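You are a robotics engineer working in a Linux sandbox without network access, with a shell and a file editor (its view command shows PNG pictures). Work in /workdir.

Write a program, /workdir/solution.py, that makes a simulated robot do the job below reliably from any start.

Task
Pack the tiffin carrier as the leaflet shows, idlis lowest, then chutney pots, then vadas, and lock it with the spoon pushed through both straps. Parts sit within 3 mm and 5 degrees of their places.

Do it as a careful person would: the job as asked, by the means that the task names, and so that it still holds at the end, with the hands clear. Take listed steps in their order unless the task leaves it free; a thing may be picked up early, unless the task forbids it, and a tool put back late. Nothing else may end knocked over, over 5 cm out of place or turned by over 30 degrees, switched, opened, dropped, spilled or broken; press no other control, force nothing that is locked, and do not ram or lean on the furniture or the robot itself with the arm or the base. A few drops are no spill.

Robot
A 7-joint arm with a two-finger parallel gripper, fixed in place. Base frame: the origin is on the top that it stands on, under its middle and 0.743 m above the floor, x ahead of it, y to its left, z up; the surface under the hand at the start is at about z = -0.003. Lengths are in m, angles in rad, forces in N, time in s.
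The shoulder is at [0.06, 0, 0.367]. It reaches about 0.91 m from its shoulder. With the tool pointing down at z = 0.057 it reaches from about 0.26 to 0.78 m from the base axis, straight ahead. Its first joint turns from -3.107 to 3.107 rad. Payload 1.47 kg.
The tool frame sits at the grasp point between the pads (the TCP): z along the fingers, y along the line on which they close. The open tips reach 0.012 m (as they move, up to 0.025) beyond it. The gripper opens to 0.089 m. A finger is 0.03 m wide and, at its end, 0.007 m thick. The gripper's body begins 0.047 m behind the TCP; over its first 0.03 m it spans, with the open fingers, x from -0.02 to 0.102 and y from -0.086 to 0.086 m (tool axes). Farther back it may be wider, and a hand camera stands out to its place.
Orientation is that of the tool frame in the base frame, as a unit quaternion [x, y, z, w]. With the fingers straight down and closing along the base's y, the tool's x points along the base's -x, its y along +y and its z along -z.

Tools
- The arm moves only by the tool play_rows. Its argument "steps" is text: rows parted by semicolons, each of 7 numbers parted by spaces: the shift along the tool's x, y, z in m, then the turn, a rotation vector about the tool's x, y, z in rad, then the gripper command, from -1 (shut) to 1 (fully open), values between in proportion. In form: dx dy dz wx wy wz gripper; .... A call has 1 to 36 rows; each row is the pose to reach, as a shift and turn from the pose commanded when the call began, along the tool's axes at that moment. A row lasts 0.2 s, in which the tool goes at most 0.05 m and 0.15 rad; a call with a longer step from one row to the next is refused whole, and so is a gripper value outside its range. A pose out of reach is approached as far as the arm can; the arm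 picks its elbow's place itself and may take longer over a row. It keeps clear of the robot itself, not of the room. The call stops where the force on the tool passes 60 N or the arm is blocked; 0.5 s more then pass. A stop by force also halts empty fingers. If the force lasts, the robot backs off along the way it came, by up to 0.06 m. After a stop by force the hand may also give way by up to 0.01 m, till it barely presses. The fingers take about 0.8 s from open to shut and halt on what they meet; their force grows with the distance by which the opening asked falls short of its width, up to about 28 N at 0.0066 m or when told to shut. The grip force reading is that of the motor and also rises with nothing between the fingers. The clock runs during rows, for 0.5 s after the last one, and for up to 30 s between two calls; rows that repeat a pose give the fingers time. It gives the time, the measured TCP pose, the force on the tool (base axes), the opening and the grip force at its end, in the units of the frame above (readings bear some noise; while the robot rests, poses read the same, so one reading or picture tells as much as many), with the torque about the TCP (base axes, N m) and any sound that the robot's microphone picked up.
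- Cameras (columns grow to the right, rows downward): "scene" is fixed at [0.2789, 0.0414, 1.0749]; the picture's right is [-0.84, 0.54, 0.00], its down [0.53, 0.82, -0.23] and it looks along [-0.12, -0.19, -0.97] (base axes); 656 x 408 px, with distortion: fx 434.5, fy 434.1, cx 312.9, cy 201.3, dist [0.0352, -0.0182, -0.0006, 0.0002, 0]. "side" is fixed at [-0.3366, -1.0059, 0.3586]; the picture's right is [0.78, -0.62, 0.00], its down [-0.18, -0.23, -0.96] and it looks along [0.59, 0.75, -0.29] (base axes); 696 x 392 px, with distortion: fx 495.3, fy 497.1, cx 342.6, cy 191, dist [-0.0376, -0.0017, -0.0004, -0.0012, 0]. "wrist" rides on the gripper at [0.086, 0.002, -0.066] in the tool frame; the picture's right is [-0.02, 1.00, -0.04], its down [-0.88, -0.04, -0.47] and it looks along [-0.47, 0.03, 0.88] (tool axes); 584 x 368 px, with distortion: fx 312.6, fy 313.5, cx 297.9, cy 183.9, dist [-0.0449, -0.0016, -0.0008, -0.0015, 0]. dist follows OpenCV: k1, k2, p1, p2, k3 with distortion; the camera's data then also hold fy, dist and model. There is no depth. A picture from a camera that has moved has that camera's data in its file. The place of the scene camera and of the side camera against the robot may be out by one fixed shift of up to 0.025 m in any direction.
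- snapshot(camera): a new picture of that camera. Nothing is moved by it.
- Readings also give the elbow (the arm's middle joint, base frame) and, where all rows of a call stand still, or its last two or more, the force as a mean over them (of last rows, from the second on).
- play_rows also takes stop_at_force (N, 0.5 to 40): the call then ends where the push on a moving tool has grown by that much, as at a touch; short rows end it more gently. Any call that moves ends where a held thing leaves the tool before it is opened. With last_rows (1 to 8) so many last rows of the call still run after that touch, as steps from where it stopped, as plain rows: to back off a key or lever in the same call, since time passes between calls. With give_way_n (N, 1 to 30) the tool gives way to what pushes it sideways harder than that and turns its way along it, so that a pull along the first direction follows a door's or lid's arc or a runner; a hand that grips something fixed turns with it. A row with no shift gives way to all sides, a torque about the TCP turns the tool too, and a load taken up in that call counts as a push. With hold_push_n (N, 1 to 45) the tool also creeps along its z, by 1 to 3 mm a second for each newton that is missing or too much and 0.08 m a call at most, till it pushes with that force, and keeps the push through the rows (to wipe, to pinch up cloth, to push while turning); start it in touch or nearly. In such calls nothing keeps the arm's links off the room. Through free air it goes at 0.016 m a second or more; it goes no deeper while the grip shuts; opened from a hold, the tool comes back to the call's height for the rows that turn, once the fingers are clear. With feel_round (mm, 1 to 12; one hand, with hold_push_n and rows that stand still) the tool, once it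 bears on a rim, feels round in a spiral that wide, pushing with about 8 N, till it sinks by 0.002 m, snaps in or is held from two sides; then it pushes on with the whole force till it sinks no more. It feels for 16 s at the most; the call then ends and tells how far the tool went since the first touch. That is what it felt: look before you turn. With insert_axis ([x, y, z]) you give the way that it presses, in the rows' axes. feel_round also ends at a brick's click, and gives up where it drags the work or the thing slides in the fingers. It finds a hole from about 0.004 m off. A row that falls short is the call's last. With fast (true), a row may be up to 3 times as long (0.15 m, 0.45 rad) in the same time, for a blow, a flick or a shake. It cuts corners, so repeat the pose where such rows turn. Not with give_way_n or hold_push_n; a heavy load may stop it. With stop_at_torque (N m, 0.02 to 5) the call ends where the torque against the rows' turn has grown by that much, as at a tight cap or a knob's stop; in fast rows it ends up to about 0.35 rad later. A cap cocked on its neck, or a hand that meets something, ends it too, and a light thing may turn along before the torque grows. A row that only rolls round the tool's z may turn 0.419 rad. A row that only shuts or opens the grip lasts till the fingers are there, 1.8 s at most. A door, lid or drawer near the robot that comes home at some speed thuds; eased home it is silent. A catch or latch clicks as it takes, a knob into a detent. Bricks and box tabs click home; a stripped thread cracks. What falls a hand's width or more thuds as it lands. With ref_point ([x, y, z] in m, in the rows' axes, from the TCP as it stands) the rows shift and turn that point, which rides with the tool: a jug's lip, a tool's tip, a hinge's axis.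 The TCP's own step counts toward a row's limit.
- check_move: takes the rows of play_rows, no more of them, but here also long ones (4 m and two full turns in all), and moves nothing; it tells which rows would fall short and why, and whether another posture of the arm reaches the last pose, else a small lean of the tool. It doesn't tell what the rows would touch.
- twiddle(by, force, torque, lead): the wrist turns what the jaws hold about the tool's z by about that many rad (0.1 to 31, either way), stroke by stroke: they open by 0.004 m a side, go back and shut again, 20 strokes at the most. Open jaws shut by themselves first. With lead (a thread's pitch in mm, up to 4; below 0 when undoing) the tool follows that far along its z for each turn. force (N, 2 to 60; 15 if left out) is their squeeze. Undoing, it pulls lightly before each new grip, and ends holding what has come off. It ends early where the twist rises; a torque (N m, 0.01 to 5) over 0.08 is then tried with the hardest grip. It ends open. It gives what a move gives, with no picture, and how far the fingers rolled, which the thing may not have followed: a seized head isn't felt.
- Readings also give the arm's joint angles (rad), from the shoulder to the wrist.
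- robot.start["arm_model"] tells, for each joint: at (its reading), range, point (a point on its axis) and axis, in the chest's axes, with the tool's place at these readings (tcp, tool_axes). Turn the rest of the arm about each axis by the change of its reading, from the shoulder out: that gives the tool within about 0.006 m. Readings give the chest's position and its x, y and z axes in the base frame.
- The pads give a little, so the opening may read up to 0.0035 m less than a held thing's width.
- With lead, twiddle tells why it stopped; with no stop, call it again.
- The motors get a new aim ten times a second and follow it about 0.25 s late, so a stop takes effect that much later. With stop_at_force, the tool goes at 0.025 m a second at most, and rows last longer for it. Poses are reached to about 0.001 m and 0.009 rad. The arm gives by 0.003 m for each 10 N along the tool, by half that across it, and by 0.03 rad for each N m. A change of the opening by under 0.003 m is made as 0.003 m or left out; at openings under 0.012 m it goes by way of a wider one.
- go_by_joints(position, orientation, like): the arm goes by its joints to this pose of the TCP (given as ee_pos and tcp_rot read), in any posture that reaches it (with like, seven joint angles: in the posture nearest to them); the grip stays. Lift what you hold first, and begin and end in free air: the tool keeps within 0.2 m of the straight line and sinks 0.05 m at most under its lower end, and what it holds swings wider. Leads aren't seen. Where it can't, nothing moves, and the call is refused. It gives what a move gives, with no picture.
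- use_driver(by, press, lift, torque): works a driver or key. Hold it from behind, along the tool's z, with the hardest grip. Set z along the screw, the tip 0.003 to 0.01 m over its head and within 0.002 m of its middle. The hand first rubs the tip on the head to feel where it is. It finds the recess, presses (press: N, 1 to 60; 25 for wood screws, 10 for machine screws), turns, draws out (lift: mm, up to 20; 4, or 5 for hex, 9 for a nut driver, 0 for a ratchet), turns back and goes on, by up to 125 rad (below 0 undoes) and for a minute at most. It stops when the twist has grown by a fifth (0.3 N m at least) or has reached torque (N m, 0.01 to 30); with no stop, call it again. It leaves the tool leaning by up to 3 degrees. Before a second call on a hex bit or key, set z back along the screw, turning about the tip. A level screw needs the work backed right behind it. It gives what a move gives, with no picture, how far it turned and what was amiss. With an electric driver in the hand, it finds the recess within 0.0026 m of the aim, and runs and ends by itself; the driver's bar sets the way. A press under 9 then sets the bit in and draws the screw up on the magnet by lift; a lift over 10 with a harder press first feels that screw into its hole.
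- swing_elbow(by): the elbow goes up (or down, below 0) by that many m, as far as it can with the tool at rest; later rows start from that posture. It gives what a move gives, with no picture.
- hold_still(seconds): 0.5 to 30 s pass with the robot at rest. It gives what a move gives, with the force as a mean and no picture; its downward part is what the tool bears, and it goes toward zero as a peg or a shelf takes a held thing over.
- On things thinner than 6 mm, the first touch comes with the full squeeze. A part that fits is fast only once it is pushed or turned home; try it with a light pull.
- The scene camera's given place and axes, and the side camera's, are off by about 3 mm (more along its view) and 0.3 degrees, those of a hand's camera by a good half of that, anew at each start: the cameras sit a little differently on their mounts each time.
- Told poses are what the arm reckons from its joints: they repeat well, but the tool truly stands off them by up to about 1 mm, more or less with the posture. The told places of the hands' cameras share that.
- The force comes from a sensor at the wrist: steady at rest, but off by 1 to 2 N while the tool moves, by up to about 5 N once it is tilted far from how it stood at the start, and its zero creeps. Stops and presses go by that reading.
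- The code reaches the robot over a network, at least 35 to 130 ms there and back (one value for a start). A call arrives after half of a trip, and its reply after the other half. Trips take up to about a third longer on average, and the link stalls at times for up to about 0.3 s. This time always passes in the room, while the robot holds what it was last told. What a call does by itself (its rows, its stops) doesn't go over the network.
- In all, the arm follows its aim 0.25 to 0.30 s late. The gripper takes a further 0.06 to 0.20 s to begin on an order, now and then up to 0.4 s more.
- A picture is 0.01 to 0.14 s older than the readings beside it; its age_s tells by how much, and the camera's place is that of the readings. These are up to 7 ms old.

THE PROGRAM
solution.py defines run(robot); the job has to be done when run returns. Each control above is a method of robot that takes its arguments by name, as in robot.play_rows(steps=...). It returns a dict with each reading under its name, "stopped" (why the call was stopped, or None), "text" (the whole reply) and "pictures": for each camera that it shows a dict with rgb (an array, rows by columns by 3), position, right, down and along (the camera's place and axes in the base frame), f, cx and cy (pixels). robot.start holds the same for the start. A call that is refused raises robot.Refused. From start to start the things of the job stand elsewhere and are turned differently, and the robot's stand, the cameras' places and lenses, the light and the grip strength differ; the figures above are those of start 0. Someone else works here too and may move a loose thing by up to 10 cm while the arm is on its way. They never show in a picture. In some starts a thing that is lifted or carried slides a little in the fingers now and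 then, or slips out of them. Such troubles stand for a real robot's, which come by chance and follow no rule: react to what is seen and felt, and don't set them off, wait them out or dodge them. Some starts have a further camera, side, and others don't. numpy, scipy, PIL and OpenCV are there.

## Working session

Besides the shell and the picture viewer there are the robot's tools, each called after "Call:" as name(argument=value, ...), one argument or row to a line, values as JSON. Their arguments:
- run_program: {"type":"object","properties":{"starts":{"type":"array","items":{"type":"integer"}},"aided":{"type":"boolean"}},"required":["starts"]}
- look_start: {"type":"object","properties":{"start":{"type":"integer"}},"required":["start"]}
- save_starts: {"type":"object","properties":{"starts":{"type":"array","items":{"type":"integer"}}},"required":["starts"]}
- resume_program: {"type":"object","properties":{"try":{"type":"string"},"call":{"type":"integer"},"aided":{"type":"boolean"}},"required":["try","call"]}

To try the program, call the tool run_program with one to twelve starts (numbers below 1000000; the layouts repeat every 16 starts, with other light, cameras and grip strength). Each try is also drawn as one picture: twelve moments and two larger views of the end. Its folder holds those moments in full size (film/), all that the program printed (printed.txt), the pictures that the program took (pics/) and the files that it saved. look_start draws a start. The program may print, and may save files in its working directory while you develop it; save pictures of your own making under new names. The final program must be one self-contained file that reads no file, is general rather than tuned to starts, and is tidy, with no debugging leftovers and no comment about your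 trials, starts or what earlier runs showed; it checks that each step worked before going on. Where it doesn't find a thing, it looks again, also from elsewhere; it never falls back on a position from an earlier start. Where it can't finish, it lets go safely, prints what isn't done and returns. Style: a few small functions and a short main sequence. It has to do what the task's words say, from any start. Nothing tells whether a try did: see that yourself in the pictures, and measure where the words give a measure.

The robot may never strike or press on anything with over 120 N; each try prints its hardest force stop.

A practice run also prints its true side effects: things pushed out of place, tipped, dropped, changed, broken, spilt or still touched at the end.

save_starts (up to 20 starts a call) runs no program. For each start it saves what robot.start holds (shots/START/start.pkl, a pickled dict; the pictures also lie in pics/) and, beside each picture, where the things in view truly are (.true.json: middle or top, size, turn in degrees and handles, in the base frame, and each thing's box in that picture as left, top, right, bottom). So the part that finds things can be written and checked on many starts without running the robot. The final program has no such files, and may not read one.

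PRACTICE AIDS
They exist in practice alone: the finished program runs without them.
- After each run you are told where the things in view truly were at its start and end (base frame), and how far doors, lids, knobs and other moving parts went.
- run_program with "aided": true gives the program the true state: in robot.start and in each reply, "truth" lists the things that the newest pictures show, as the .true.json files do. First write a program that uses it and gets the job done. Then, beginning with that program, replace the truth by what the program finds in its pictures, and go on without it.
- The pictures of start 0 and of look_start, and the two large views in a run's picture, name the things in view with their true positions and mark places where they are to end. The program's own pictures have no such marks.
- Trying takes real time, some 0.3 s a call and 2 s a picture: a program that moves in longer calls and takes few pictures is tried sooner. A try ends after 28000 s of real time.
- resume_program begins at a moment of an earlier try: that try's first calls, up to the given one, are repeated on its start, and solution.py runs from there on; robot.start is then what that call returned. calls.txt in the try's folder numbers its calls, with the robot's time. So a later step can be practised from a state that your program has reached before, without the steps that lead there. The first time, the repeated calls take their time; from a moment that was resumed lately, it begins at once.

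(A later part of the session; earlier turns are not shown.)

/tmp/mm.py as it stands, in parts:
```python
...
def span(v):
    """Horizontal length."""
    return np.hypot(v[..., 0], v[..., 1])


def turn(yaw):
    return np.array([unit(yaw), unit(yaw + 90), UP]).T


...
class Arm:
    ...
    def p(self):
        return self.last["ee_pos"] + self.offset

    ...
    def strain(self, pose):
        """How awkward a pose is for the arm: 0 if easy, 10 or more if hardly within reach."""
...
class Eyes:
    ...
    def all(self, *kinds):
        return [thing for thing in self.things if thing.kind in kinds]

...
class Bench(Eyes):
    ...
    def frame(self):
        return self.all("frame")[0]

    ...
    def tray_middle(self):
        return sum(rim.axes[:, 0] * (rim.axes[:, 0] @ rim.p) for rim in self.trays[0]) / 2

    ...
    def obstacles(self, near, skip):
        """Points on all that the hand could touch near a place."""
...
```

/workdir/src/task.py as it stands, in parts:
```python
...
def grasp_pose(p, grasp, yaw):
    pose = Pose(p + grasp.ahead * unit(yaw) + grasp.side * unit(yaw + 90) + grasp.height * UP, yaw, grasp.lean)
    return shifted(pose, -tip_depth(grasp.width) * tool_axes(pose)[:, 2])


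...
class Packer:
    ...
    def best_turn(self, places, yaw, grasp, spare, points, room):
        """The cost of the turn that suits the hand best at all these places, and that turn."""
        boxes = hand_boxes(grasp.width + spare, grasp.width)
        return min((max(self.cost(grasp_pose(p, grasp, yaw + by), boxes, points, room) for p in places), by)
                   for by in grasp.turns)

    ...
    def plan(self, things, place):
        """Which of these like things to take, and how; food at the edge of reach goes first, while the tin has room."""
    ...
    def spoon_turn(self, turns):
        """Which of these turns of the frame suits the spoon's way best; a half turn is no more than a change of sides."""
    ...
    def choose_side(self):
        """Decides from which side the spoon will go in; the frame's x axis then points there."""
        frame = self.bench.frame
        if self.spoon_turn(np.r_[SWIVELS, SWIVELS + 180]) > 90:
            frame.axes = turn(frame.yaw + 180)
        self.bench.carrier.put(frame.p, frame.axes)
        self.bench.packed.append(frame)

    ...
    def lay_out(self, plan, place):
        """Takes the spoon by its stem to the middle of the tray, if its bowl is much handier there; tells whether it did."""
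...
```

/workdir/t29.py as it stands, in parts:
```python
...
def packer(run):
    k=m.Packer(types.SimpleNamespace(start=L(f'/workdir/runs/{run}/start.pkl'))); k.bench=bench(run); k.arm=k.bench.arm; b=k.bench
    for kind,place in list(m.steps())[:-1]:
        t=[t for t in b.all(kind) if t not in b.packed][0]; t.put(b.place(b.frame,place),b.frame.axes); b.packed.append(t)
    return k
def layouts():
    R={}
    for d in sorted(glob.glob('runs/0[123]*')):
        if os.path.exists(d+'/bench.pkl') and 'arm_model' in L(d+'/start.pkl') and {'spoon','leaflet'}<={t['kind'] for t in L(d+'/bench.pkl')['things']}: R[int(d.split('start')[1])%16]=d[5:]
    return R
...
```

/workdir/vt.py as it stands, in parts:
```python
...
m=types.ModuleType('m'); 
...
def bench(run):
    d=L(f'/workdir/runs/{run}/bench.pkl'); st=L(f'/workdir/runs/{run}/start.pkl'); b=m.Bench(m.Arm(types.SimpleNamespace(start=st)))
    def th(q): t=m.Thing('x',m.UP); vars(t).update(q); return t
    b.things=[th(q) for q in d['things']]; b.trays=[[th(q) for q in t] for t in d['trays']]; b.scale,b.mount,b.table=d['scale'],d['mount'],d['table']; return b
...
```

```bash
cd /workdir && Q=1 W=220 ./lg 041_start25 929 1131 | grep -v -E " hold | snap " | sed -E 's/ F \[[^]]*\]//' | cut -c1-190 | head -150; cat runs/041_start25/printed.txt
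```

```text
track frame[342.5 -364.9 -0.1] y130.5 s0.33 by [0.1 0.2 -0.] ERR [0.5 -0.9 -0.1] dyaw0.5 was0.31 +15
track frame[342.4 -364.9 -0.1] y130.5 s0.26 by [-0.1 0.1 -0.] ERR [0.4 -0.9 -0.1] dyaw0.5 was0.27 +0
LOST tin[343. -365.3 77.6] y59.9 s0.19 by [2.1 -0.1 0.] ERR [2. -2.3 0.6] was0.10 +0
track handle[343.2 -365.5 140.5] y130.0 s0.55 by [0.3 0.1 0.] ERR [0.2 -0.5 0.5] dyaw-0.0 was0.49 +0
RESULT handle seen [0.8 -0.6 0.] 1.0 TRUE [1. -1. -0.7] 1.6
STATE 929
PLAN spoon[233.9 17.3 3.9] y86.4 s0.51 c51.0 [0.0016 0. 0.009 -15. 0.0315] [0. 0.014 0. 0.]
LAYOUT 51.0 29.5 1.6 180 [0.0648 0. 0.0106 33. 0.0083]
 #930 play 1 [367.8 -311.9 271.2] y64.3 l17.9 g45.1/0.0 q [-0.7 -0.1 0. 2.3 -0.4 0.9 1.6] 
 #931 play 3 [367.7 -311.1 330.7] y64.4 l17.9 g45.1/0.1 q [-0.7 -0.2 0. 2.2 -0.4 1. 1.5] 
 #932 go_b [339.3 20.5 329.6] y86.2 l-15.0 g45.1/0.0 q [0.6 -0.8 -0.6 2.6 -0.2 1.2 1.8] 
 #934 play 6 [233.9 12.2 249.6] y86.5 l-15.0 g45.1/0.0 q [0.2 -1.3 -0.6 3.1 -0.3 1.3 1.8] 
 #935 play 5 [233.2 12.8 137.] y86.5 l-15.3 g45.1/0.1 q [0.5 -1.6 -1.6 3.2 -1.4 1.5 2.1] 
track spoon[233.3 16.1 3.9] y86.6 s0.46 by [-0.6 -1.3 0.] no truth was0.42 +0
 #938 play 1 [233.2 11.4 137.] y86.4 l-15.3 g45.1/0.1 q [0.5 -1.7 -1.6 3.2 -1.4 1.5 2.1] 
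 #939 play 15 @3 [232.5 11.1 130.] y86.4 l-15.1 g45.1/0.0 q [0.5 -1.7 -1.7 3.2 -1.5 1.6 2.1] out of reach, approached as far as the arm can
TROUBLE a pose is out of reach
 #940 play 1 [232.4 11.1 130.] y86.4 l-15.1 g49.1/0.0 q [0.5 -1.7 -1.7 3.2 -1.5 1.6 2.1] 
FELL no truth
 #944 play 4 [232.4 11.7 160.] y86.4 l-15.1 g49.1/0.0 q [0.5 -1.7 -1.5 3.1 -1.2 1.6 2.2] 
 #945 play 4 [232.6 12. 250.] y86.5 l-15.0 g49.1/0.1 q [0.7 -1.7 -0.9 3. -0.8 1.7 2.3] 
 #946 play 1 [232.5 12. 249.9] y86.5 l-15.1 g88.8/0.0 q [0.7 -1.7 -0.9 3. -0.8 1.7 2.3] 
 #947 play 1 [232.6 12. 249.9] y86.5 l-15.1 g88.8/0.0 q [0.7 -1.7 -0.9 3. -0.8 1.7 2.3] 
 #948 play 6 [340.1 19. 330.] y86.5 l-15.0 g88.8/0.2 q [1.2 -1.4 -0.9 2.6 -0.7 1.5 2.4] 
 #949 go_b [331.3 -70.4 329.6] y85.4 l-0.2 g88.8/0.0 q [-0.3 -0.7 0. 2.6 0. 1.2 1.4] 
 #953 go_b [339.1 26.4 330.] y-174.6 l20.2 g88.8/0.0 q [0.6 -1.2 -0.5 2.9 -0.6 1.1 0.5] 
 #957 go_b [313.4 119.4 329.7] y-74.7 l-0.3 g88.8/0.1 q [0.4 -0.7 -0. 2.6 -0. 1.2 -1.4] 
find_again [spoon[234.1 17.7 4.3] y86.4 s0.49]
STATE 960
PLAN spoon[234.1 17.7 3.9] y86.4 s0.46 c52.7 [-0. 0. 0.0074 0. 0.0315] [0. 0.014 0. 0.]
LAYOUT 52.7 31.9 1.6 180 [0.0648 0. 0.0106 33. 0.0083]
 #961 play 1 [313.6 119.3 329.9] y-74.7 l0.0 g45.1/0.1 q [0.4 -0.7 -0. 2.6 -0. 1.2 -1.4] 
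 #962 go_b [338.7 28.4 329.9] y86.6 l-0.2 g45.1/0.0 q [0.8 -0.8 -0.6 2.6 -0.4 1.3 2.1] 
 #963 check_move would fall short: row 12, 13, 14, 15, 16 (row 12: the arm would meet the robot's body; short by 0.02 m and 0.0 rad; another posture of the arm reaches the last pose)
 #964 go_b [338.9 28.1 330.3] y86.2 l0.2 g45.1/0.0 q [0.1 -0.7 0. 2.6 0. 1.2 1.7] 
 #965 check_move would fall short: row 12, 13, 14, 15, 16 (row 12: the arm would meet the robot's body; short by 0.02 m and 0.0 rad; another posture of the arm reaches the last pose)
 #965 REFUSED go_by_joints it found no way there; nothing moved
 #966 play 1 [339.1 28. 330.] y86.2 l0.1 g45.1/0.1 q [0.1 -0.7 0. 2.6 0. 1.2 1.7] 
 #967 play 1 [339.1 28.1 330.] y86.2 l0.1 g45.1/0.2 q [0.1 -0.7 0. 2.6 0. 1.2 1.7] 
 #968 play 1 [337.8 28.5 330.] y86.2 l0.2 g45.1/0.2 q [0.1 -0.7 0. 2.6 0. 1.2 1.7] 
 #969 play 1 [338.9 28.1 330.1] y86.2 l0.1 g45.1/0.0 q [0.1 -0.7 0. 2.6 0. 1.2 1.7] 
 #970 play 1 [338.8 28.2 330.] y86.2 l0.1 g45.1/0.1 q [0.1 -0.7 0. 2.6 0. 1.2 1.7] 
 #971 play 1 [338.8 28.2 330.] y86.2 l0.1 g45.1/0.0 q [0.1 -0.7 0. 2.6 0. 1.2 1.7] 
 #972 check_move would fall short: row 12, 13, 14, 15, 16 (row 12: the arm would meet the robot's body; short by 0.02 m and 0.0 rad; another posture of the arm reaches the last pose)
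TROUBLE the way is out of reach
 #973 play 1 [338.8 28.2 329.9] y86.2 l0.1 g49.1/0.1 q [0.1 -0.7 0. 2.6 0. 1.2 1.7] 
FELL no truth
 #977 play 3 [338.8 28.3 359.6] y86.2 l0.1 g49.1/0.1 q [0.1 -0.7 0. 2.5 0. 1.3 1.7] 
 #978 play 2 [339. 28.3 389.8] y86.2 l-0.0 g49.1/0.1 q [0.1 -0.7 0. 2.5 0. 1.4 1.7] 
 #979 play 1 [339. 28.2 389.7] y86.2 l-0.0 g88.8/0.1 q [0.1 -0.7 0. 2.5 0. 1.4 1.7] 
 #980 go_b [331.7 -67.7 329.7] y85.7 l-0.1 g88.8/0.0 q [-0.3 -0.7 0. 2.6 0. 1.2 1.4] 
 #984 go_b [338.7 28.2 329.8] y-174.3 l19.9 g88.8/0.0 q [0.6 -1.1 -0.5 2.9 -0.6 1.1 0.5] 
 #988 go_b [312.5 121.4 330.3] y-74.2 l-0.3 g88.8/0.0 q [0.5 -0.7 -0. 2.6 -0. 1.2 -1.4] 
find_again [spoon[233.7 18. 3.8] y86.6 s0.50]
STATE 991
PLAN spoon[233.7 18. 3.9] y86.6 s0.46 c60.4 [0.0016 0. 0.009 -15. 0.0315] [0. 0.014 0. 0.]
LAYOUT 60.4 32.8 1.6 180 [0.0648 0. 0.0106 33. 0.0083]
 #992 play 1 [312.5 121.2 330.3] y-74.3 l-0.2 g44.7/0.0 q [0.5 -0.7 -0. 2.6 -0. 1.2 -1.4] 
 #993 go_b [339. 21.1 330.2] y86.5 l-14.9 g44.7/0.1 q [0.6 -0.8 -0.6 2.6 -0.2 1.2 1.8] 
 #995 play 6 [233.7 13.1 249.] y86.6 l-14.9 g44.7/0.2 q [0.2 -1.3 -0.6 3.1 -0.3 1.3 1.8] 
 #996 play 5 [233. 13.2 137.2] y86.6 l-14.9 g44.7/0.0 q [0.5 -1.7 -1.6 3.2 -1.4 1.6 2.1] 
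track spoon[233.4 16.1 3.9] y86.4 s0.42 by [-0.2 -1.8 0.] no truth was0.40 +0
 #999 play 1 [233.2 11.6 137.8] y86.5 l-15.0 g44.7/0.0 q [0.5 -1.7 -1.6 3.2 -1.4 1.6 2.1] 
 #1000 play 15 @3 [232.7 11.6 65.4] y86.5 l-15.0 g44.7/0.0 q [0.5 -1.5 -2.1 3.1 -1.9 1.4 2.1] 
track spoon[233.2 16.1 3.9] y86.4 s0.44 by [-0.2 -0.1 0.] no truth was0.39 +0
 #1003 play 1 [232.7 11.4 65.5] y86.5 l-15.0 g44.7/0.1 q [0.5 -1.5 -2.1 3.1 -1.9 1.4 2.1] 
 #1004 play 10 @3 [233.4 11.2 37.1] y86.5 l-15.0 g44.7/0.1 q [0.6 -1.5 -2.2 3. -2. 1.3 2.1] 
 #1005 play 1 [233.2 11.7 38.5] y86.6 l-14.9 g30.9/25.0 q [0.6 -1.5 -2.2 3. -2. 1.3 2.1] 
track spoon[233. 18.7 3.9] y86.3 s0.16 by [-0.4 2.6 0.] no truth was0.02 +0
 #1008 play 7 [232.8 11. 97.2] y86.5 l-14.9 g30.9/25.1 q [0.5 -1.6 -1.9 3.1 -1.7 1.4 2.1] 
 #1009 play 7 [233. 10.7 250.5] y86.6 l-15.0 g30.9/25.0 q [0.7 -1.7 -0.9 3. -0.7 1.6 2.3] 
 #1010 play 9 [440.3 23. 330.8] y86.6 l-15.0 g30.9/25.4 q [1.5 -1.2 -1.1 2.3 -0.8 1.4 2.3] 
 #1011 go_b [288.9 -303.5 329.3] y130.4 l-15.0 g30.9/24.8 q [-0.8 -0.1 -0.1 2.1 -0. 1.4 -0.] 
 #1013 play 4 [284.2 -295.9 245.5] y130.4 l-15.0 g30.9/25.1 q [-0.8 -0. -0.1 2.3 -0. 1.1 -0.] 
track spoon[277.7 -289.6 210.2] y129.9 t2.7 s0.31 by [-0.9 1.1 -0.2] no truth was0.12 +0
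SLID
shows 0.16 ERR [0.4 -0.9 -0.1] dyaw0.5
 pose c0.1 294 [0.055 0. 0.34 0. 0.089]
 #1016 play 4 [289.6 -303.1 330.3] y130.4 l-15.0 g30.9/24.4 q [-0.8 -0.1 -0.1 2.1 -0. 1.4 -0.] 
 #1017 go_b [366.5 -315.2 351.8] y64.4 l0.0 g30.9/24.8 q [-0.8 -0.1 0. 2.1 0. 1.2 1.2] 
track frame[342.8 -364.8 -0.1] y130.3 s0.27 by [0.4 0.1 -0.] ERR [0.8 -0.8 -0.1] dyaw0.3 was0.24 +16
LOST frame[342.9 -364.7 -0.1] y130.2 s0.16 by [0.1 0.1 -0.] ERR [0.9 -0.7 -0.1] dyaw0.2 was0.18 +0
LOST tin[342.5 -363.6 77.6] y59.7 s0.19 by [1.2 1.4 0.] ERR [1.5 -0.6 0.6] was0.09 +0
 #1021 go_b [290. -302.5 330.] y130.5 l-14.9 g30.9/25.0 q [-0.8 -0.1 -0.1 2.1 -0. 1.4 -0.] 
 #1023 play 4 [283.4 -295.6 244.7] y130.3 l-14.8 g30.9/25.0 q [-0.8 -0. -0.1 2.3 -0. 1.1 -0.] 
track spoon[278.6 -290.4 210.2] y130.0 t2.2 s0.29 by [0.9 -0.9 0.1] no truth was0.15 +0
SLID
shows 0.16 ERR [0.8 -0.8 -0.1] dyaw0.3
 #1026 play 7 @2 [197.9 -193.5 240.6] y130.5 l-13.1 g30.9/24.8 q [-0.9 -0.5 -0. 2.7 -0. 1.1 -0.] 
 #1027 play 9 @2 [197.8 -193.2 197.9] y130.5 l-12.6 g30.9/25.5 q [-0.9 -0.4 -0. 2.8 -0. 1. -0.] 
 #1029 play 1 [197.9 -193.3 198.1] y130.5 l-12.6 g30.9/24.7 q [-0.9 -0.4 -0. 2.8 -0. 1. -0.] 
 feel 198.1 0.02
 #1031 play 1 [197.8 -193.2 196.9] y130.5 l-12.6 g30.9/25.0 q [-0.9 -0.4 -0. 2.8 -0. 1. -0.] 
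 feel 196.9 -0.08
 #1033 play 1 [197.7 -193.3 195.5] y130.5 l-12.6 g30.9/25.2 q [-0.9 -0.4 -0. 2.8 -0. 0.9 -0.] 
 feel 195.5 -0.28
 #1035 play 1 [197.7 -193.3 195.6] y130.5 l-12.6 g30.9/25.2 q [-0.9 -0.4 -0. 2.8 -0. 1. -0.] 
 feel 195.6 -0.18
 #1037 play 1 [197.8 -193. 194.6] y130.5 l-12.6 g30.9/24.8 q [-0.9 -0.4 -0. 2.8 -0. 0.9 -0.] 
 feel 194.6 -0.18
 #1039 play 1 [197.8 -193.3 193.7] y130.5 l-12.6 g30.9/24.7 q [-0.9 -0.4 -0. 2.8 -0. 0.9 -0.] 
 feel 193.7 -0.38
 #1041 play 1 [197.8 -193.2 193.7] y130.5 l-12.6 g30.9/25.1 q [-0.9 -0.4 -0. 2.8 -0. 0.9 -0.] 
 feel 193.7 -0.28
 #1043 play 1 [198. -193.3 192.] y130.5 l-12.6 g30.9/25.2 q [-0.9 -0.4 -0. 2.8 -0. 0.9 -0.] 
 feel 192.0 -0.08
 #1045 play 1 [198.1 -193.3 192.] y130.5 l-12.6 g30.9/24.8 q [-0.9 -0.4 -0. 2.8 -0. 0.9 -0.] 
 feel 192.0 -0.08
 #1047 play 1 [197.9 -193.2 191.1] y130.5 l-12.6 g30.9/25.2 q [-0.9 -0.4 -0. 2.8 -0. 0.9 -0.] 
 feel 191.1 -0.58
 #1049 play 1 [197.5 -193.2 190.] y130.5 l-12.6 g30.9/24.9 q [-0.9 -0.4 -0. 2.8 -0. 0.9 -0.] 
 feel 190.0 -0.48
 #1051 play 1 [197.5 -193.3 190.1] y130.5 l-12.6 g30.9/25.0 q [-0.9 -0.4 -0. 2.8 -0. 0.9 -0.] 
 feel 190.1 -0.48
 #1053 play 1 [197.6 -193.1 189.] y130.5 l-12.6 g30.9/24.8 q [-0.9 -0.4 -0. 2.8 -0. 0.9 -0.] 
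 feel 189.0 -0.58
 #1055 play 1 [197.5 -193.1 187.7] y130.5 l-12.6 g30.9/25.2 q [-0.9 -0.4 -0. 2.8 -0. 0.9 -0.] 
 feel 187.7 -0.28
 #1057 play 1 [197.5 -193. 187.8] y130.5 l-12.6 g30.9/24.5 q [-0.9 -0.4 -0. 2.8 -0. 0.9 -0.] 
 feel 187.8 -0.18
 #1059 play 1 [197.6 -193.3 186.7] y130.5 l-12.6 g30.9/24.7 q [-0.9 -0.4 -0. 2.8 -0. 0.9 -0.] 
 feel 186.7 -0.38
 #1061 play 1 [197.6 -193.4 186.8] y130.5 l-12.6 g30.9/24.4 q [-0.9 -0.4 -0. 2.8 -0. 0.9 -0.] 
 feel 186.8 -0.48
 #1063 play 1 [197.7 -193. 185.6] y130.5 l-12.6 g30.9/25.4 q [-0.9 -0.4 -0. 2.8 -0. 0.9 -0.] 
 feel 185.6 -0.18
 #1065 play 1 [197.6 -193. 184.1] y130.5 l-12.6 g30.9/24.8 q [-0.9 -0.4 -0. 2.8 -0. 0.9 -0.] 
 feel 184.1 -0.18
 #1067 play 1 [197.7 -193. 184.3] y130.5 l-12.6 g30.9/25.0 q [-0.9 -0.4 -0. 2.8 -0. 0.9 -0.] 
 feel 184.3 -0.28
 #1069 play 1 [196.5 -192.9 183.1] y130.5 l-12.6 g30.9/24.6 q [-0.9 -0.4 -0.1 2.8 -0. 0.9 -0.] 
 feel 183.1 -0.18
 #1071 play 1 [196.6 -192.9 182.2] y130.5 l-12.6 g30.9/24.8 q [-0.9 -0.4 -0.1 2.8 -0. 0.9 -0.] 
 feel 182.2 -0.18
 #1073 play 1 [196.7 -193. 182.3] y130.5 l-12.6 g30.9/24.3 q [-0.9 -0.4 -0.1 2.8 -0. 0.9 -0.] 
 feel 182.3 -0.18
 #1075 play 1 [196.7 -192.9 181.] y130.5 l-12.5 g30.9/25.0 q [-0.9 -0.4 -0.1 2.8 -0. 0.9 -0.] 
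 feel 181.0 -0.18
 #1077 play 1 [196.7 -192.9 181.1] y130.5 l-12.5 g30.9/25.1 q [-0.9 -0.4 -0.1 2.8 -0. 0.9 -0.] 
 feel 181.1 -0.08
 #1079 play 1 [197. -193. 179.9] y130.5 l-12.4 g30.9/24.7 q [-0.9 -0.4 -0.1 2.8 -0. 0.9 -0.] 
 feel 179.9 0.02
 #1081 play 1 [196.8 -192.4 179.] y130.5 l-12.5 g30.9/25.4 q [-0.9 -0.4 -0.1 2.8 -0. 0.9 -0.] 
 feel 179.0 0.02
 #1083 play 1 [197. -192.4 178.1] y130.5 l-12.4 g30.9/25.1 q [-0.9 -0.4 -0.1 2.8 -0. 0.9 -0.] 
 feel 178.1 0.02
 #1085 play 1 [196.9 -192.2 178.] y130.5 l-12.4 g30.9/25.0 q [-0.9 -0.4 -0.1 2.8 -0. 0.9 -0.] 
 feel 178.0 0.02
 #1087 play 1 [197.1 -192.2 177.2] y130.5 l-12.4 g30.9/25.0 q [-0.9 -0.4 -0.1 2.9 -0. 0.9 -0.] 
 feel 177.2 0.22
Starting over with the spoon: a pose is out of reach
Starting over with the spoon: the way is out of reach
Starting over with the spoon: the spoon's tip misses the strap
Stopped, as the way is out of reach. Not packed: spoon
```

```bash
cd /workdir && Q=1 W=220 ./lg 041_start25 1087 1131 | grep -v -E " hold | snap |play 1 " | cut -c1-190 | head -70; tail -20 runs/041_start25/log.txt | cut -c1-200; cat t35.py; cat /tmp/s0.txt /tmp/s1.txt
```

```text
 feel 177.2 0.22
 feel 176.3 0.32
 feel 176.2 0.12
 feel 175.2 0.12
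 feel 174.3 0.22
 feel 174.3 -0.08
 feel 173.0 0.12
 feel 172.1 0.12
TROUBLE the spoon's tip misses the strap
 #1103 play 4 [196.5 -191.9 250.4] y130.5 l-12.6 F [1.1, 0.4, -0.7] g30.9/24.9 q [-0.9 -0.6 -0.1 2.7 -0. 1.2 -0.] 
 #1104 play 7 [281.1 -309.3 329.7] y130.5 l-12.6 F [0.5, 0.7, -0.3] g30.9/24.8 q [-0.9 -0.1 -0.1 2.1 -0. 1.3 -0.1] 
 #1105 go_b [439.2 26.2 329.6] y87.0 l-14.9 F [0.6, 0.2, -0.3] g30.9/25.7 q [1. -0.6 -1. 2.4 -0.3 1.1 1.9] 
 #1106 check_move would fall short: row 15, 16, 17, 18 (row 15: the arm would meet the robot's body; short by 0.022 m and 0.0 rad; another posture of the arm reaches the last pose)
 #1107 go_b [439.6 25.3 329.6] y86.4 l-14.9 F [0.9, 0.0, -0.4] g30.9/25.6 q [-0.1 -0.3 0. 2.4 0.3 1.1 1.4] 
 #1108 check_move would fall short: row 14, 15, 16, 17, 18 (row 14: the arm would meet the robot's body; short by 0.019 m and 0.0 rad; another posture of the arm reaches the last pose)
 #1109 go_b [439.3 25.8 329.9] y86.5 l-15.0 F [0.8, 0.3, -0.3] g30.9/24.6 q [-1.2 -0.6 1. 2.3 0.8 1.4 1.] 
 #1110 check_move would fall short: row 14, 15, 16, 17, 18 (row 14: the arm would meet the robot's body; short by 0.019 m and 0.0 rad; another posture of the arm reaches the last pose)
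 #1117 check_move would fall short: row 14, 15, 16, 17, 18 (row 14: the arm would meet the robot's body; short by 0.019 m and 0.0 rad; another posture of the arm reaches the last pose)
GAVEUP Traceback (most recent call last):
 File "solution.py", line 1339, in pack
 (self.thread if kind == "spoon" else self.put)(place, plan)
 ~~~~~~~~~~~~~~~~~~~~~~~~~~~~~~~~~~~~~~~~~~~~~~^^^^^^^^^^^^^
 File "solution.py", line 1216, in thread
 self.level_spoon(place)
 ~~~~~~~~~~~~~~~~^^^^^^^
 File "solution.py", line 1191, in level_spoon
 raise Trouble("the spoon's tip misses the strap")
<run_path>.Trouble: the spoon's tip misses the strap

During handling of the above exception, another exception occurred:

Traceback (most recent call last):
 File "solution.py", line 1364, in run
 packer.pack(*todo[0])
 ~~~~~~~~~~~^^^^^^^^^^
 File "solution.py", line 1347, in pack
 self.set_down()
 ~~~~~~~~~~~~~^^
 File "solution.py", line 1303, in set_down
 arm.travel(shifted(self.origin, 0.05 * UP), self.origin)
 ~~~~~~~~~~^^^^^^^^^^^^^^^^^^^^^^^^^^^^^^^^^^^^^^^^^^^^^^
 File "solution.py", line 290, in travel
 raise OutOfReach("the way is out of reach")
<run_path>.OutOfReach: the way is out of reach

 #1118 go_b [439.8 25.7 329.7] y86.4 l-14.8 F [0.7, 0.4, -0.4] g30.9/24.6 q [1. -0.6 -1. 2.4 -0.3 1.1 1.9] 
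 #1119 check_move would fall short: row 15, 16, 17, 18 (row 15: the arm would meet the robot's body; short by 0.022 m and 0.0 rad; another posture of the arm reaches the last pose)
 #1120 go_b [439.1 25.3 330.] y86.6 l-14.9 F [0.9, 0.4, -0.4] g30.9/24.5 q [-0.1 -0.3 0. 2.4 0.3 1.1 1.4] 
 #1121 check_move would fall short: row 14 (row 14: the arm would meet the robot's body; short by 0.019 m and 0.0 rad; another posture of the arm reaches the last pose)
 #1122 go_b [439. 25.6 329.5] y86.7 l-15.0 F [0.7, 0.5, -0.6] g30.9/25.3 q [-1.2 -0.6 1. 2.3 0.8 1.4 1.] 
 #1123 check_move would fall short: row 14 (row 14: the arm would meet the robot's body; short by 0.019 m and 0.0 rad; another posture of the arm reaches the last pose)
 #1130 check_move would fall short: row 14, 15, 16, 17, 18 (row 14: the arm would meet the robot's body; short by 0.02 m and 0.0 rad; another posture of the arm reaches the last pose)
cpu 73.78625666900001
    arm.travel(shifted(self.origin, 0.05 * UP), self.origin)
    ~~~~~~~~~~^^^^^^^^^^^^^^^^^^^^^^^^^^^^^^^^^^^^^^^^^^^^^^
  File "solution.py", line 290, in travel
    raise OutOfReach("the way is out of reach")
<run_path>.OutOfReach: the way is out of reach

   #1118 go_b  t1524 [439.8  25.7 329.7] y86.4 l-14.8 r-0.2 F [0.7, 0.4, -0.4] M [-0.03, 0.07, 0.03] g30.9/24.6 q [ 1.  -0.6 -1.   2.4 -0.3  1.1  1.9] 
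   #1119 check_move would fall short: row 15, 16, 17, 18 (row 15: the arm would meet the robot's body; short by 0.022 m and 0.0 rad; another posture of the arm reaches the last pose)
   #1120 go_b  t1526 [439.1  25.3 330. ] y86.6 l-14.9 r0.0 F [0.9, 0.4, -0.4] M [-0.03, 0.09, 0.02] g30.9/24.5 q [-0.1 -0.3  0.   2.4  0.3  1.1  1.4] 
   #1121 check_move would fall short: row 14 (row 14: the arm would meet the robot's body; short by 0.019 m and 0.0 rad; another posture of the arm reaches the last pose)
   #1122 go_b  t1528 [439.   25.6 329.5] y86.7 l-15.0 r0.0 F [0.7, 0.5, -0.6] M [-0.04, 0.05, 0.02] g30.9/25.3 q [-1.2 -0.6  1.   2.3  0.8  1.4  1. ] 
   #1123 check_move would fall short: row 14 (row 14: the arm would meet the robot's body; short by 0.019 m and 0.0 rad; another posture of the arm reaches the last pose)
   #1124 play 1 t1529 [439.1  25.7 330. ] y86.7 l-15.0 r0.0 F [0.6, 0.4, -0.5] M [-0.03, 0.04, 0.02] g30.9/24.8 q [-1.2 -0.6  1.   2.3  0.8  1.4  1. ] 
   #1125 play 1 t1530 [439.1  25.7 329.9] y86.7 l-15.0 r0.0 F [0.7, 0.6, -0.5] M [-0.05, 0.05, 0.02] g30.9/24.1 q [-1.2 -0.6  1.   2.3  0.8  1.4  1. ] 
   #1126 play 1 t1530 [438.8  24.9 331.2] y86.7 l-14.9 r-0.1 F [0.7, 0.4, -0.3] M [-0.04, 0.07, 0.02] g30.9/24.9 q [-1.2 -0.6  1.   2.3  0.8  1.4  1. ] 
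   #1127 play 1 t1531 [439.   26.2 329.7] y86.7 l-15.0 r0.0 F [0.8, 0.3, -0.3] M [-0.01, 0.08, 0.02] g30.9/24.7 q [-1.2 -0.6  1.   2.3  0.8  1.4  1. ] 
   #1128 play 1 t1532 [440.   25.  329.4] y86.7 l-15.0 r0.0 F [0.6, 0.5, -0.3] M [-0.05, 0.05, 0.02] g30.9/25.1 q [-1.2 -0.6  1.   2.3  0.8  1.4  1. ] 
   #1129 play 1 t1533 [439.2  25.  330.5] y86.7 l-14.9 r-0.1 F [0.6, 0.6, -0.2] M [-0.07, 0.04, 0.02] g30.9/24.8 q [-1.2 -0.6  1.   2.3  0.8  1.4  1. ] 
   #1130 check_move would fall short: row 14, 15, 16, 17, 18 (row 14: the arm would meet the robot's body; short by 0.02 m and 0.0 rad; another posture of the arm reaches the last pose)
cpu 73.78625666900001
from t29 import *
for n,run in sorted(layouts().items()):
    k=packer(run); b=k.bench; sp=b.all('spoon')[0]; o=[]; m.log=lambda *a:o.append(' '.join(map(str,a))); t=time.time()
    k.choose_side(); by=k.spoon_turn(m.SWIVELS); b.frame.axes=m.turn(by)@b.frame.axes; h=b.all('handle')[0]; h.axes=b.frame.axes; p=k.plan([sp],m.LOCKED)
    k.pick=lambda *a:1/0
    try: k.lay_out(sp,p.cost)
    except ZeroDivisionError: pass
    print(n,by,'c%.0f lean%d %s'%(p.cost,p.grasp.lean,p.grasp.turns),*o[2:],re.sub(r'np.int64\(\S+\): ','',o[0]),'%.0fs'%(time.time()-t))
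0 g0.91 e1.2 p77 v74 t44 f42 l50 h52 s49 i65 L82 y47 (-219 -26) rim44
1 g1.02 e2.2 p75 v70 t37 f39 l38 h57 s42 i76 L75 y40 (-139 -27) rim38
```

```bash
cd /workdir && ls runs/041_start25 | grep -v pkl; ls runs/041_start25/film; ls runs/041_start25/pics | tail -5; ls runs | tail -30
```

```text
calls.txt
film
film.png
log.txt
pics
printed.txt
solution.py
00_0s.png
01_40s.png
02_117s.png
03_193s.png
04_267s.png
05_374s.png
06_518s.png
07_710s.png
08_926s.png
09_1145s.png
10_1336s.png
11_1533s.png
984_wrist.png
992_wrist.json
992_wrist.png
998_wrist.json
998_wrist.png
033_start6
034_start37
035_start6
036_start11
037_start11
037_start13
037_start14
037_start3
037_start37
037_start7
037_start9
038_start7
039_start7
040_start7
041_start13
041_start16
041_start17
041_start18
041_start19
041_start20
041_start24
041_start25
041_start26
041_start28
041_start31
041_start53
042_start20
043_start20
044_start20
045_start16
```

```bash
cd /workdir && grep -E "snap" runs/041_start25/log.txt | tail -8; cat t22.py; cat t11.py | head -40; cat t40.py; cat t29.py
```

```text
   #987 snap s107
   #991 snap s108
   #998 snap s109
   #1002 snap s110
   #1007 snap s111
   #1015 snap s112
   #1020 snap s113
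   #1025 snap s114
# overlays of the TRUE frame (or kind K): t22.py run:snaps
from t11 import *
def truebench(run,k):
    c=L(f'/workdir/runs/{run}/s{k:03d}.pkl'); b=bench(run); b.things=things(c['truth']); return b,view(c,b.mount)
if __name__=='__main__':
    ims=[]
    for a in sys.argv[1:]:
        run,ks=a.split(':')
        for k in map(int,ks.split(',')):
            b,v=truebench(run,k); ims.append(draw(v,b.all(os.environ.get('K','frame')),b,size=int(os.environ.get('S',420)),pad=20))
    cv2.imwrite('/tmp/a.png',tile(ims,int(os.environ.get('N',3))))
from vt import *
def state(run,call):
    f=max((int(re.search(r'state(\d+)',f)[1]),f) for f in glob.glob(f'/workdir/runs/{run}/state*.pkl') if int(re.search(r"state(\d+)",f)[1])<=max(call,60))[1]
    d=L(f); b=bench(run)
    def th(q): t=m.Thing('x',m.UP); vars(t).update(q); return t
    b.things=[th(q) for q in d['things']]; b.packed=[b.things[i] for i in d['packed']]; b.mount,b.scale,b.table=d['mount'],d['scale'],d['table']; return b
def moment(run,k):
    c=L(f'/workdir/runs/{run}/s{k:03d}.pkl'); b=state(run,c['call']); v=view(c,b.mount); shown=[]
    for kk,t,_ in tracks(run):
        if kk==k:
            near=[o for o in b.all(t.kind) if np.linalg.norm(o.p-t.p)<.015]
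            if near: near[0].p,near[0].axes=t.p,t.axes; t=near[0]
            else: b.things.append(t)
            shown.append(t)
    return b,v,shown
if __name__=='__main__':
    ims=[]; crop=os.environ.get('CROP')
    for a in sys.argv[1:]:
        run,ks=a.split(':')
        for k in map(int,ks.split(',')):
            b,v,shown=moment(run,k); shown=shown or b.things
            ims.append(draw(v,shown[-1:] if crop=='l' else shown[:1],b,size=400,pad=25) if crop else draw(v,shown,b,float(os.environ.get('Z',1)),False))
    cv2.imwrite('/tmp/a.png',tile(ims,int(os.environ.get('N',3))))
from vt import *
def surveys():
    R={}
    for d in sorted(glob.glob('runs/0[1-9]*')):
        if os.path.exists(d+'/s008.pkl') and 'arm_model' in L(d+'/start.pkl') and L(d+'/start.pkl').get('time_s')==0 and d[5:8]>='019': R[int(d.split('start')[1])]=d[5:]
    return R
if __name__=='__main__':
  for n,run in sorted(surveys().items()):
    st=L(f'runs/{run}/start.pkl'); T=things(st.get('truth') or truth(n)); V=pics(run,np.zeros(6),range(3)); ch=lambda c:np.round(np.log((c[...,[0,2]]+10)/(c[...,[1]]+10))*100)
    I=[v.rgb.reshape(-1,3)[v.cells(*v.project(t.p+[0,0,.018]))] for v in V for t in T if t.kind=='idli' and v.shows(t.p) and v.clear.take(v.cells(*v.project(t.p)))]
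    C=np.vstack([ch(v.rgb[::4,::4]).reshape(-1,2) for v in V]); A=np.vstack([v.rgb[::4,::4].reshape(-1,3) for v in V]); br=A.sum(1)
    print(n,'idli',np.median(ch(np.array(I)),0) if I else '-','bright',np.median(C[(br>np.percentile(br,88))&(A.max(1)<250)],0),'p25',np.percentile(C[:,0],25),'table',np.median(C[C[:,0]<np.percentile(C[:,0],40)],0))
# spoon pick / put costs per layout
from vt import *
load('motion','shapes','vision','bench','task'); m.log=m.true_of=lambda *a:None
def packer(run):
    k=m.Packer(types.SimpleNamespace(start=L(f'/workdir/runs/{run}/start.pkl'))); k.bench=bench(run); k.arm=k.bench.arm; b=k.bench
    for kind,place in list(m.steps())[:-1]:
        t=[t for t in b.all(kind) if t not in b.packed][0]; t.put(b.place(b.frame,place),b.frame.axes); b.packed.append(t)
    return k
def layouts():
    R={}
    for d in sorted(glob.glob('runs/0[123]*')):
        if os.path.exists(d+'/bench.pkl') and 'arm_model' in L(d+'/start.pkl') and {'spoon','leaflet'}<={t['kind'] for t in L(d+'/bench.pkl')['things']}: R[int(d.split('start')[1])%16]=d[5:]
    return R
if __name__=='__main__':
  for n,run in sorted(layouts().items()):
    k=packer(run); b=k.bench; sp=b.all('spoon')[0]; f=b.frame; sh=k.arm.shoulder; G=list(m.grasps('spoon',b.scale))
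    pick=[k.best_turn([sp.p],sp.yaw,g,.014,b.obstacles(sp.p,sp),.003)[0] for g in G]; put=[]
    y0=f.yaw if abs(m.wrap(f.yaw-k.arm.bearing(f.p)))<90 else f.yaw+180
    for yaw in (y0,y0+180):
        f.axes=m.turn(yaw); way=np.array([b.target('spoon',m.LOCKED+x*m.unit(0)) for x in (0,80,m.DRAWN)]); pts=np.vstack([b.obstacles(p,sp) for p in way])
        put.append([k.best_turn(way,yaw,g,.004,pts,.002)[0] for g in G])
    tot=np.array(put)+pick; F=lambda a:' '.join('%d'%min(x,99) for x in a)
    print(n,run[4:],'spoon r%.0f dir%.0f frame r%.0f dir%.0f best %.1f'%(m.span(sp.p-sh)*1000,m.wrap(sp.yaw-k.arm.bearing(sp.p)),m.span(f.p-sh)*1000,m.wrap(y0-k.arm.bearing(f.p)),tot.min()),*(['\n  pick',F(pick),'\n  out ',F(put[0]),'\n  in  ',F(put[1])] if tot.min()>3 else []))
  print([(g.lean,g.turns[0]) for g in G])
```

```bash
cd /workdir && N=2 Z=1.3 python3 t11.py 041_start25:109,110,111,112,113,114 && echo ok
```

```text
ok
```

View /tmp/a.png

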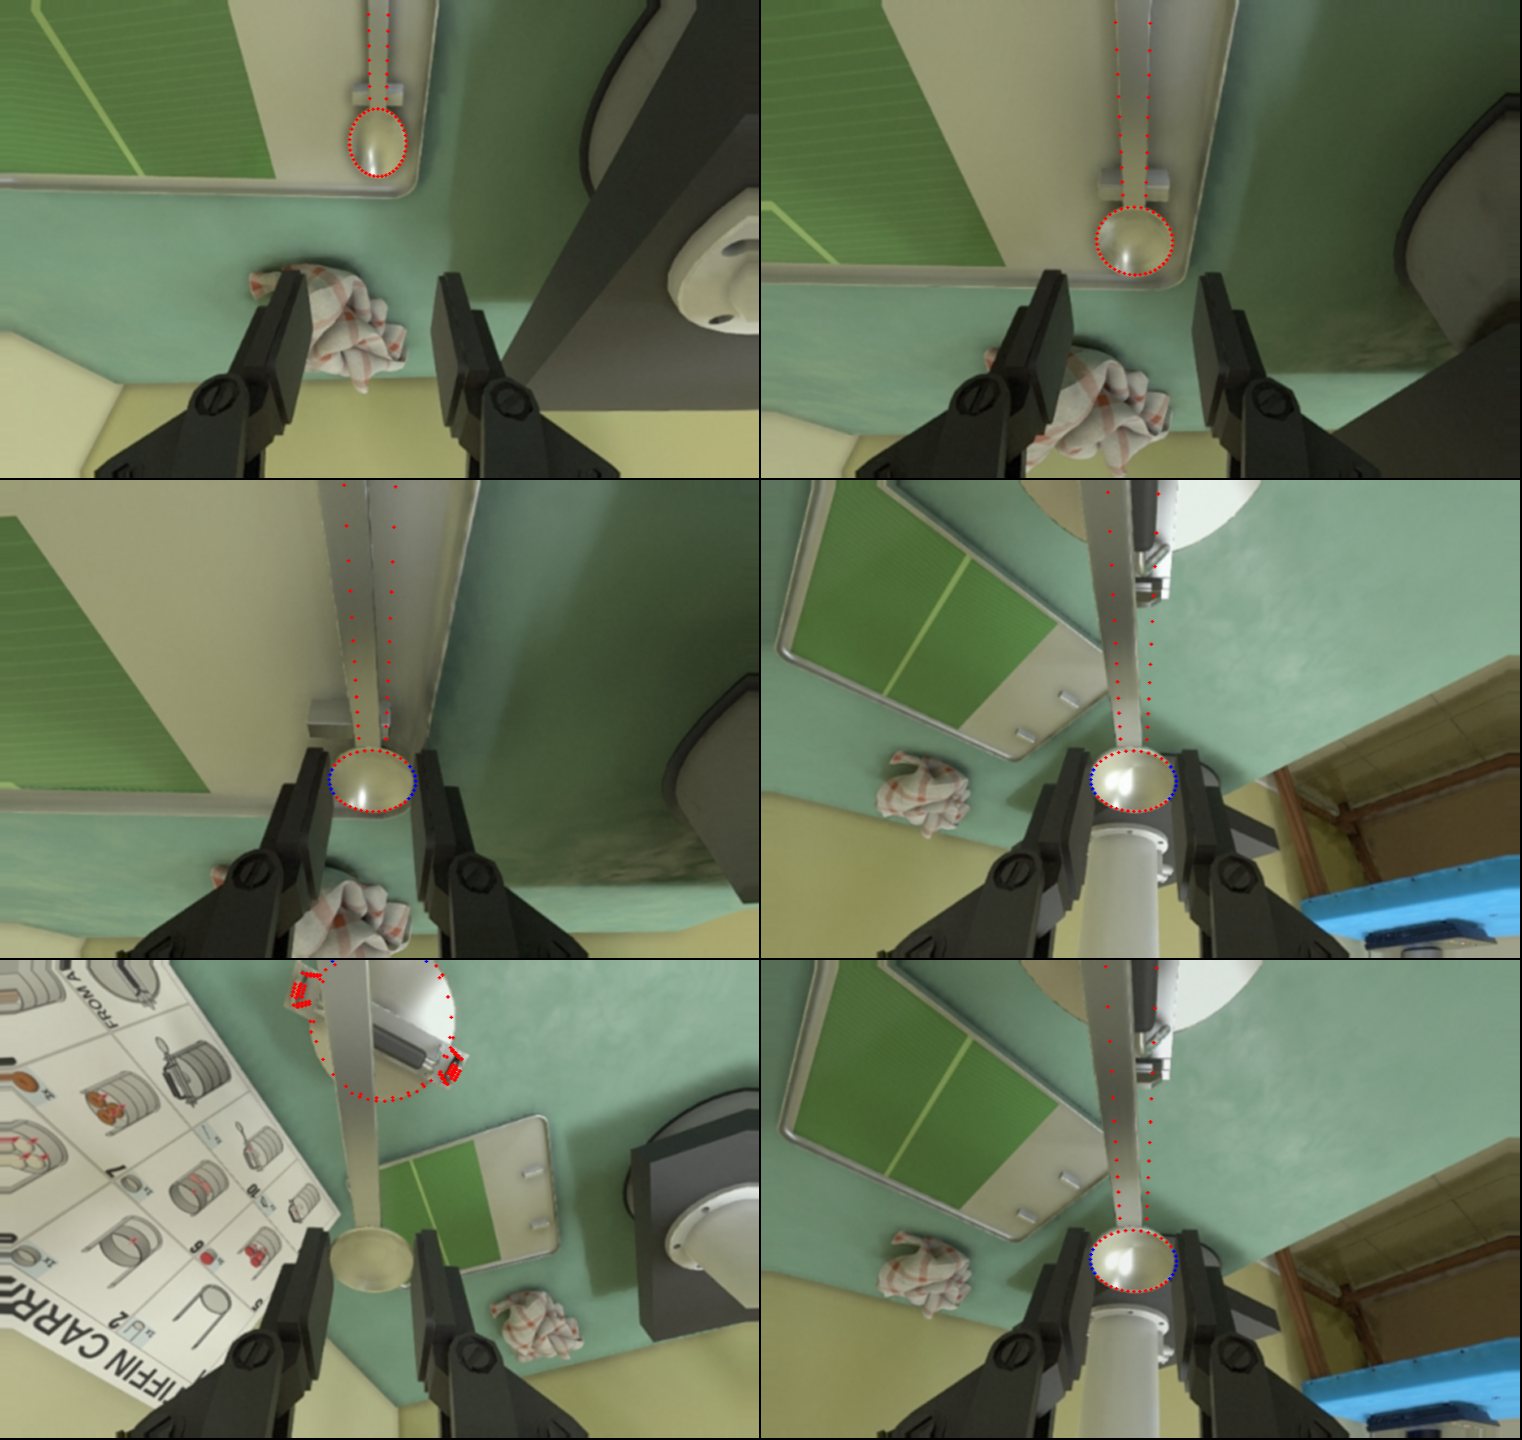

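```bash
cd /workdir && cat > t35.py <<'EOF'
from t29 import *
R=layouts()
if len(sys.argv)>1: R={int(d.split('start')[1]):d[5:] for a in sys.argv[1:] for d in glob.glob(f'runs/{a}*')}
for n,run in sorted(R.items()):
    k=packer(run); b=k.bench; sp=b.all('spoon')[0]; o=[]; m.log=lambda *a:o.append(' '.join(map(str,a))); t=time.time()
    k.choose_side(); by=k.spoon_turn(m.SWIVELS); b.frame.axes=m.turn(by)@b.frame.axes; h=b.all('handle')[0]; h.axes=b.frame.axes; p=k.plan([sp],m.LOCKED)
    pk=k.best_turn([sp.p],sp.yaw,p.grasp,p.spare,b.obstacles(sp.p,sp),.003)[0]; st=k.arm.strain(m.grasp_pose(sp.p,p.grasp,sp.yaw+p.pick_turn))
    k.pick=lambda *a:1/0; did=''
    try: k.lay_out(p,m.LOCKED)
    except ZeroDivisionError: did='LAY'
    print(n,by,'c%.0f (pick %.0f strain %.0f) lean%d %s r%.0f'%(p.cost,pk,st,p.grasp.lean,p.grasp.turns,1000*m.span(sp.p-k.arm.shoulder)),*o[2:],did,flush=True)
EOF
python3 t35.py 2>&1 | tail -20; python3 t35.py 041 2>&1 | tail -14
```

```text
0 0 c23 (pick 23 strain 1) lean0 (180,) r389 SAVING 22.7 0.2 
1 0 c11 (pick 5 strain 0) lean-15 (180,) r194 SAVING 10.5 0.8 
2 0 c24 (pick 24 strain 4) lean0 (180,) r699 SAVING 24.3 0.0 
3 23 c31 (pick 29 strain 0) lean12 (180,) r316 SAVING 30.6 1.7 
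4 0 c18 (pick 18 strain 0) lean0 (180,) r607 SAVING 18.2 0.1 
5 23 c8 (pick 0 strain 0) lean-15 (0,) r205 SAVING 8.3 7.5 
6 0 c0 (pick 0 strain 0) lean0 (0,) r534 SAVING 0.1 0.1 
7 0 c17 (pick 16 strain 0) lean0 (180,) r261 SAVING 16.6 0.2 
8 0 c0 (pick 0 strain 0) lean0 (0,) r402 SAVING 0.1 0.2 
9 0 c51 (pick 50 strain 32) lean12 (180,) r175 SAVING 51.2 1.3 LAY
10 0 c16 (pick 16 strain 0) lean0 (0,) r487 SAVING 16.1 0.2 
11 0 c23 (pick 18 strain 0) lean0 (180,) r311 SAVING 22.8 3.9 
12 0 c16 (pick 16 strain 0) lean0 (180,) r675 SAVING 15.8 1.4 
13 0 c5 (pick 3 strain 0) lean22 (180,) r770 SAVING 4.9 1.3 
14 0 c27 (pick 26 strain 2) lean12 (0,) r207 SAVING 27.3 0.2 
15 0 c18 (pick 17 strain 0) lean0 (0,) r522 SAVING 17.8 0.4 
16 0 c22 (pick 22 strain 1) lean0 (180,) r387 SAVING 22.3 0.2 
17 0 c26 (pick 21 strain 0) lean-15 (180,) r196 SAVING 26.0 0.8 
Traceback (most recent call last):
  File "/workdir/t35.py", line 5, in <module>
    k=packer(run); b=k.bench; sp=b.all('spoon')[0]; o=[]; m.log=lambda *a:o.append(' '.join(map(str,a))); t=time.time()
  File "/workdir/t29.py", line 5, in packer
    k=m.Packer(types.SimpleNamespace(start=L(f'/workdir/runs/{run}/start.pkl'))); k.bench=bench(run); k.arm=k.bench.arm; b=k.bench
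                                                                                          ~~~~~^^^^^
  File "/workdir/vt.py", line 29, in bench
    d=L(f'/workdir/runs/{run}/bench.pkl'); st=L(f'/workdir/runs/{run}/start.pkl'); b=m.Bench(m.Arm(types.SimpleNamespace(start=st)))
  File "/workdir/lib0.py", line 32, in L
    def L(f): return pickle.load(open(f,'rb'))
                                 ~~~~^^^^^^^^
FileNotFoundError: [Errno 2] No such file or directory: '/workdir/runs/041_start18/bench.pkl'
```

```bash
cd /workdir && python3 t35.py 041_start25 041_start19 041_start2[0468] 041_start31 041_start53 2>&1 | tail -14; python3 - <<'EOF'
from t29 import *
for r in ('041_start25',layouts()[9]):
    b=bench(r); print(r,b.tray_middle(),[(np.round(x.p*1000),x.yaw) for x in b.trays[0]], b.all('spoon')[0].p, b.frame.p, b.frame.yaw)
EOF
```

```text
19 23 c23 (pick 22 strain 0) lean12 (180,) r319 SAVING 23.2 1.7 
20 0 c1 (pick 0 strain 0) lean0 (180,) r612 SAVING 0.6 0.1 
24 0 c2 (pick 0 strain 0) lean-15 (0,) r401 SAVING 1.6 0.2 
25 0 c51 (pick 49 strain 30) lean-15 (0,) r175 SAVING 51.0 1.6 
26 0 c16 (pick 16 strain 0) lean0 (0,) r489 SAVING 15.7 0.2 
28 0 c17 (pick 17 strain 0) lean0 (180,) r674 SAVING 17.4 1.4 
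31 0 c16 (pick 15 strain 0) lean0 (0,) r523 SAVING 15.6 0.4 
53 0 c15 (pick 0 strain 0) lean-15 (0,) r205 SAVING 15.0 15.1 
041_start25 [ 0.34 -0.07  0.  ] [(array([376.,  48.,  -0.]), np.float64(86.0)), (array([208., -64.,  -0.]), np.float64(176.0)), (array([ 359., -199.,   -0.]), np.float64(-94.00000000000001)), (array([481., -83.,  -0.]), np.float64(-4.0000000000000195))] [0.23 0.02 0.  ] [ 0.34 -0.37 -0.  ] 130.49353190990155
037_start9 [ 0.34 -0.07  0.  ] [(array([376.,  52.,  -1.]), np.float64(86.0)), (array([202., -64.,  -1.]), np.float64(176.0)), (array([ 359., -199.,   -1.]), np.float64(-94.00000000000001)), (array([480., -83.,  -1.]), np.float64(-4.0000000000000195))] [0.23 0.02 0.  ] [ 0.34 -0.37 -0.  ] 130.5008156480026
```

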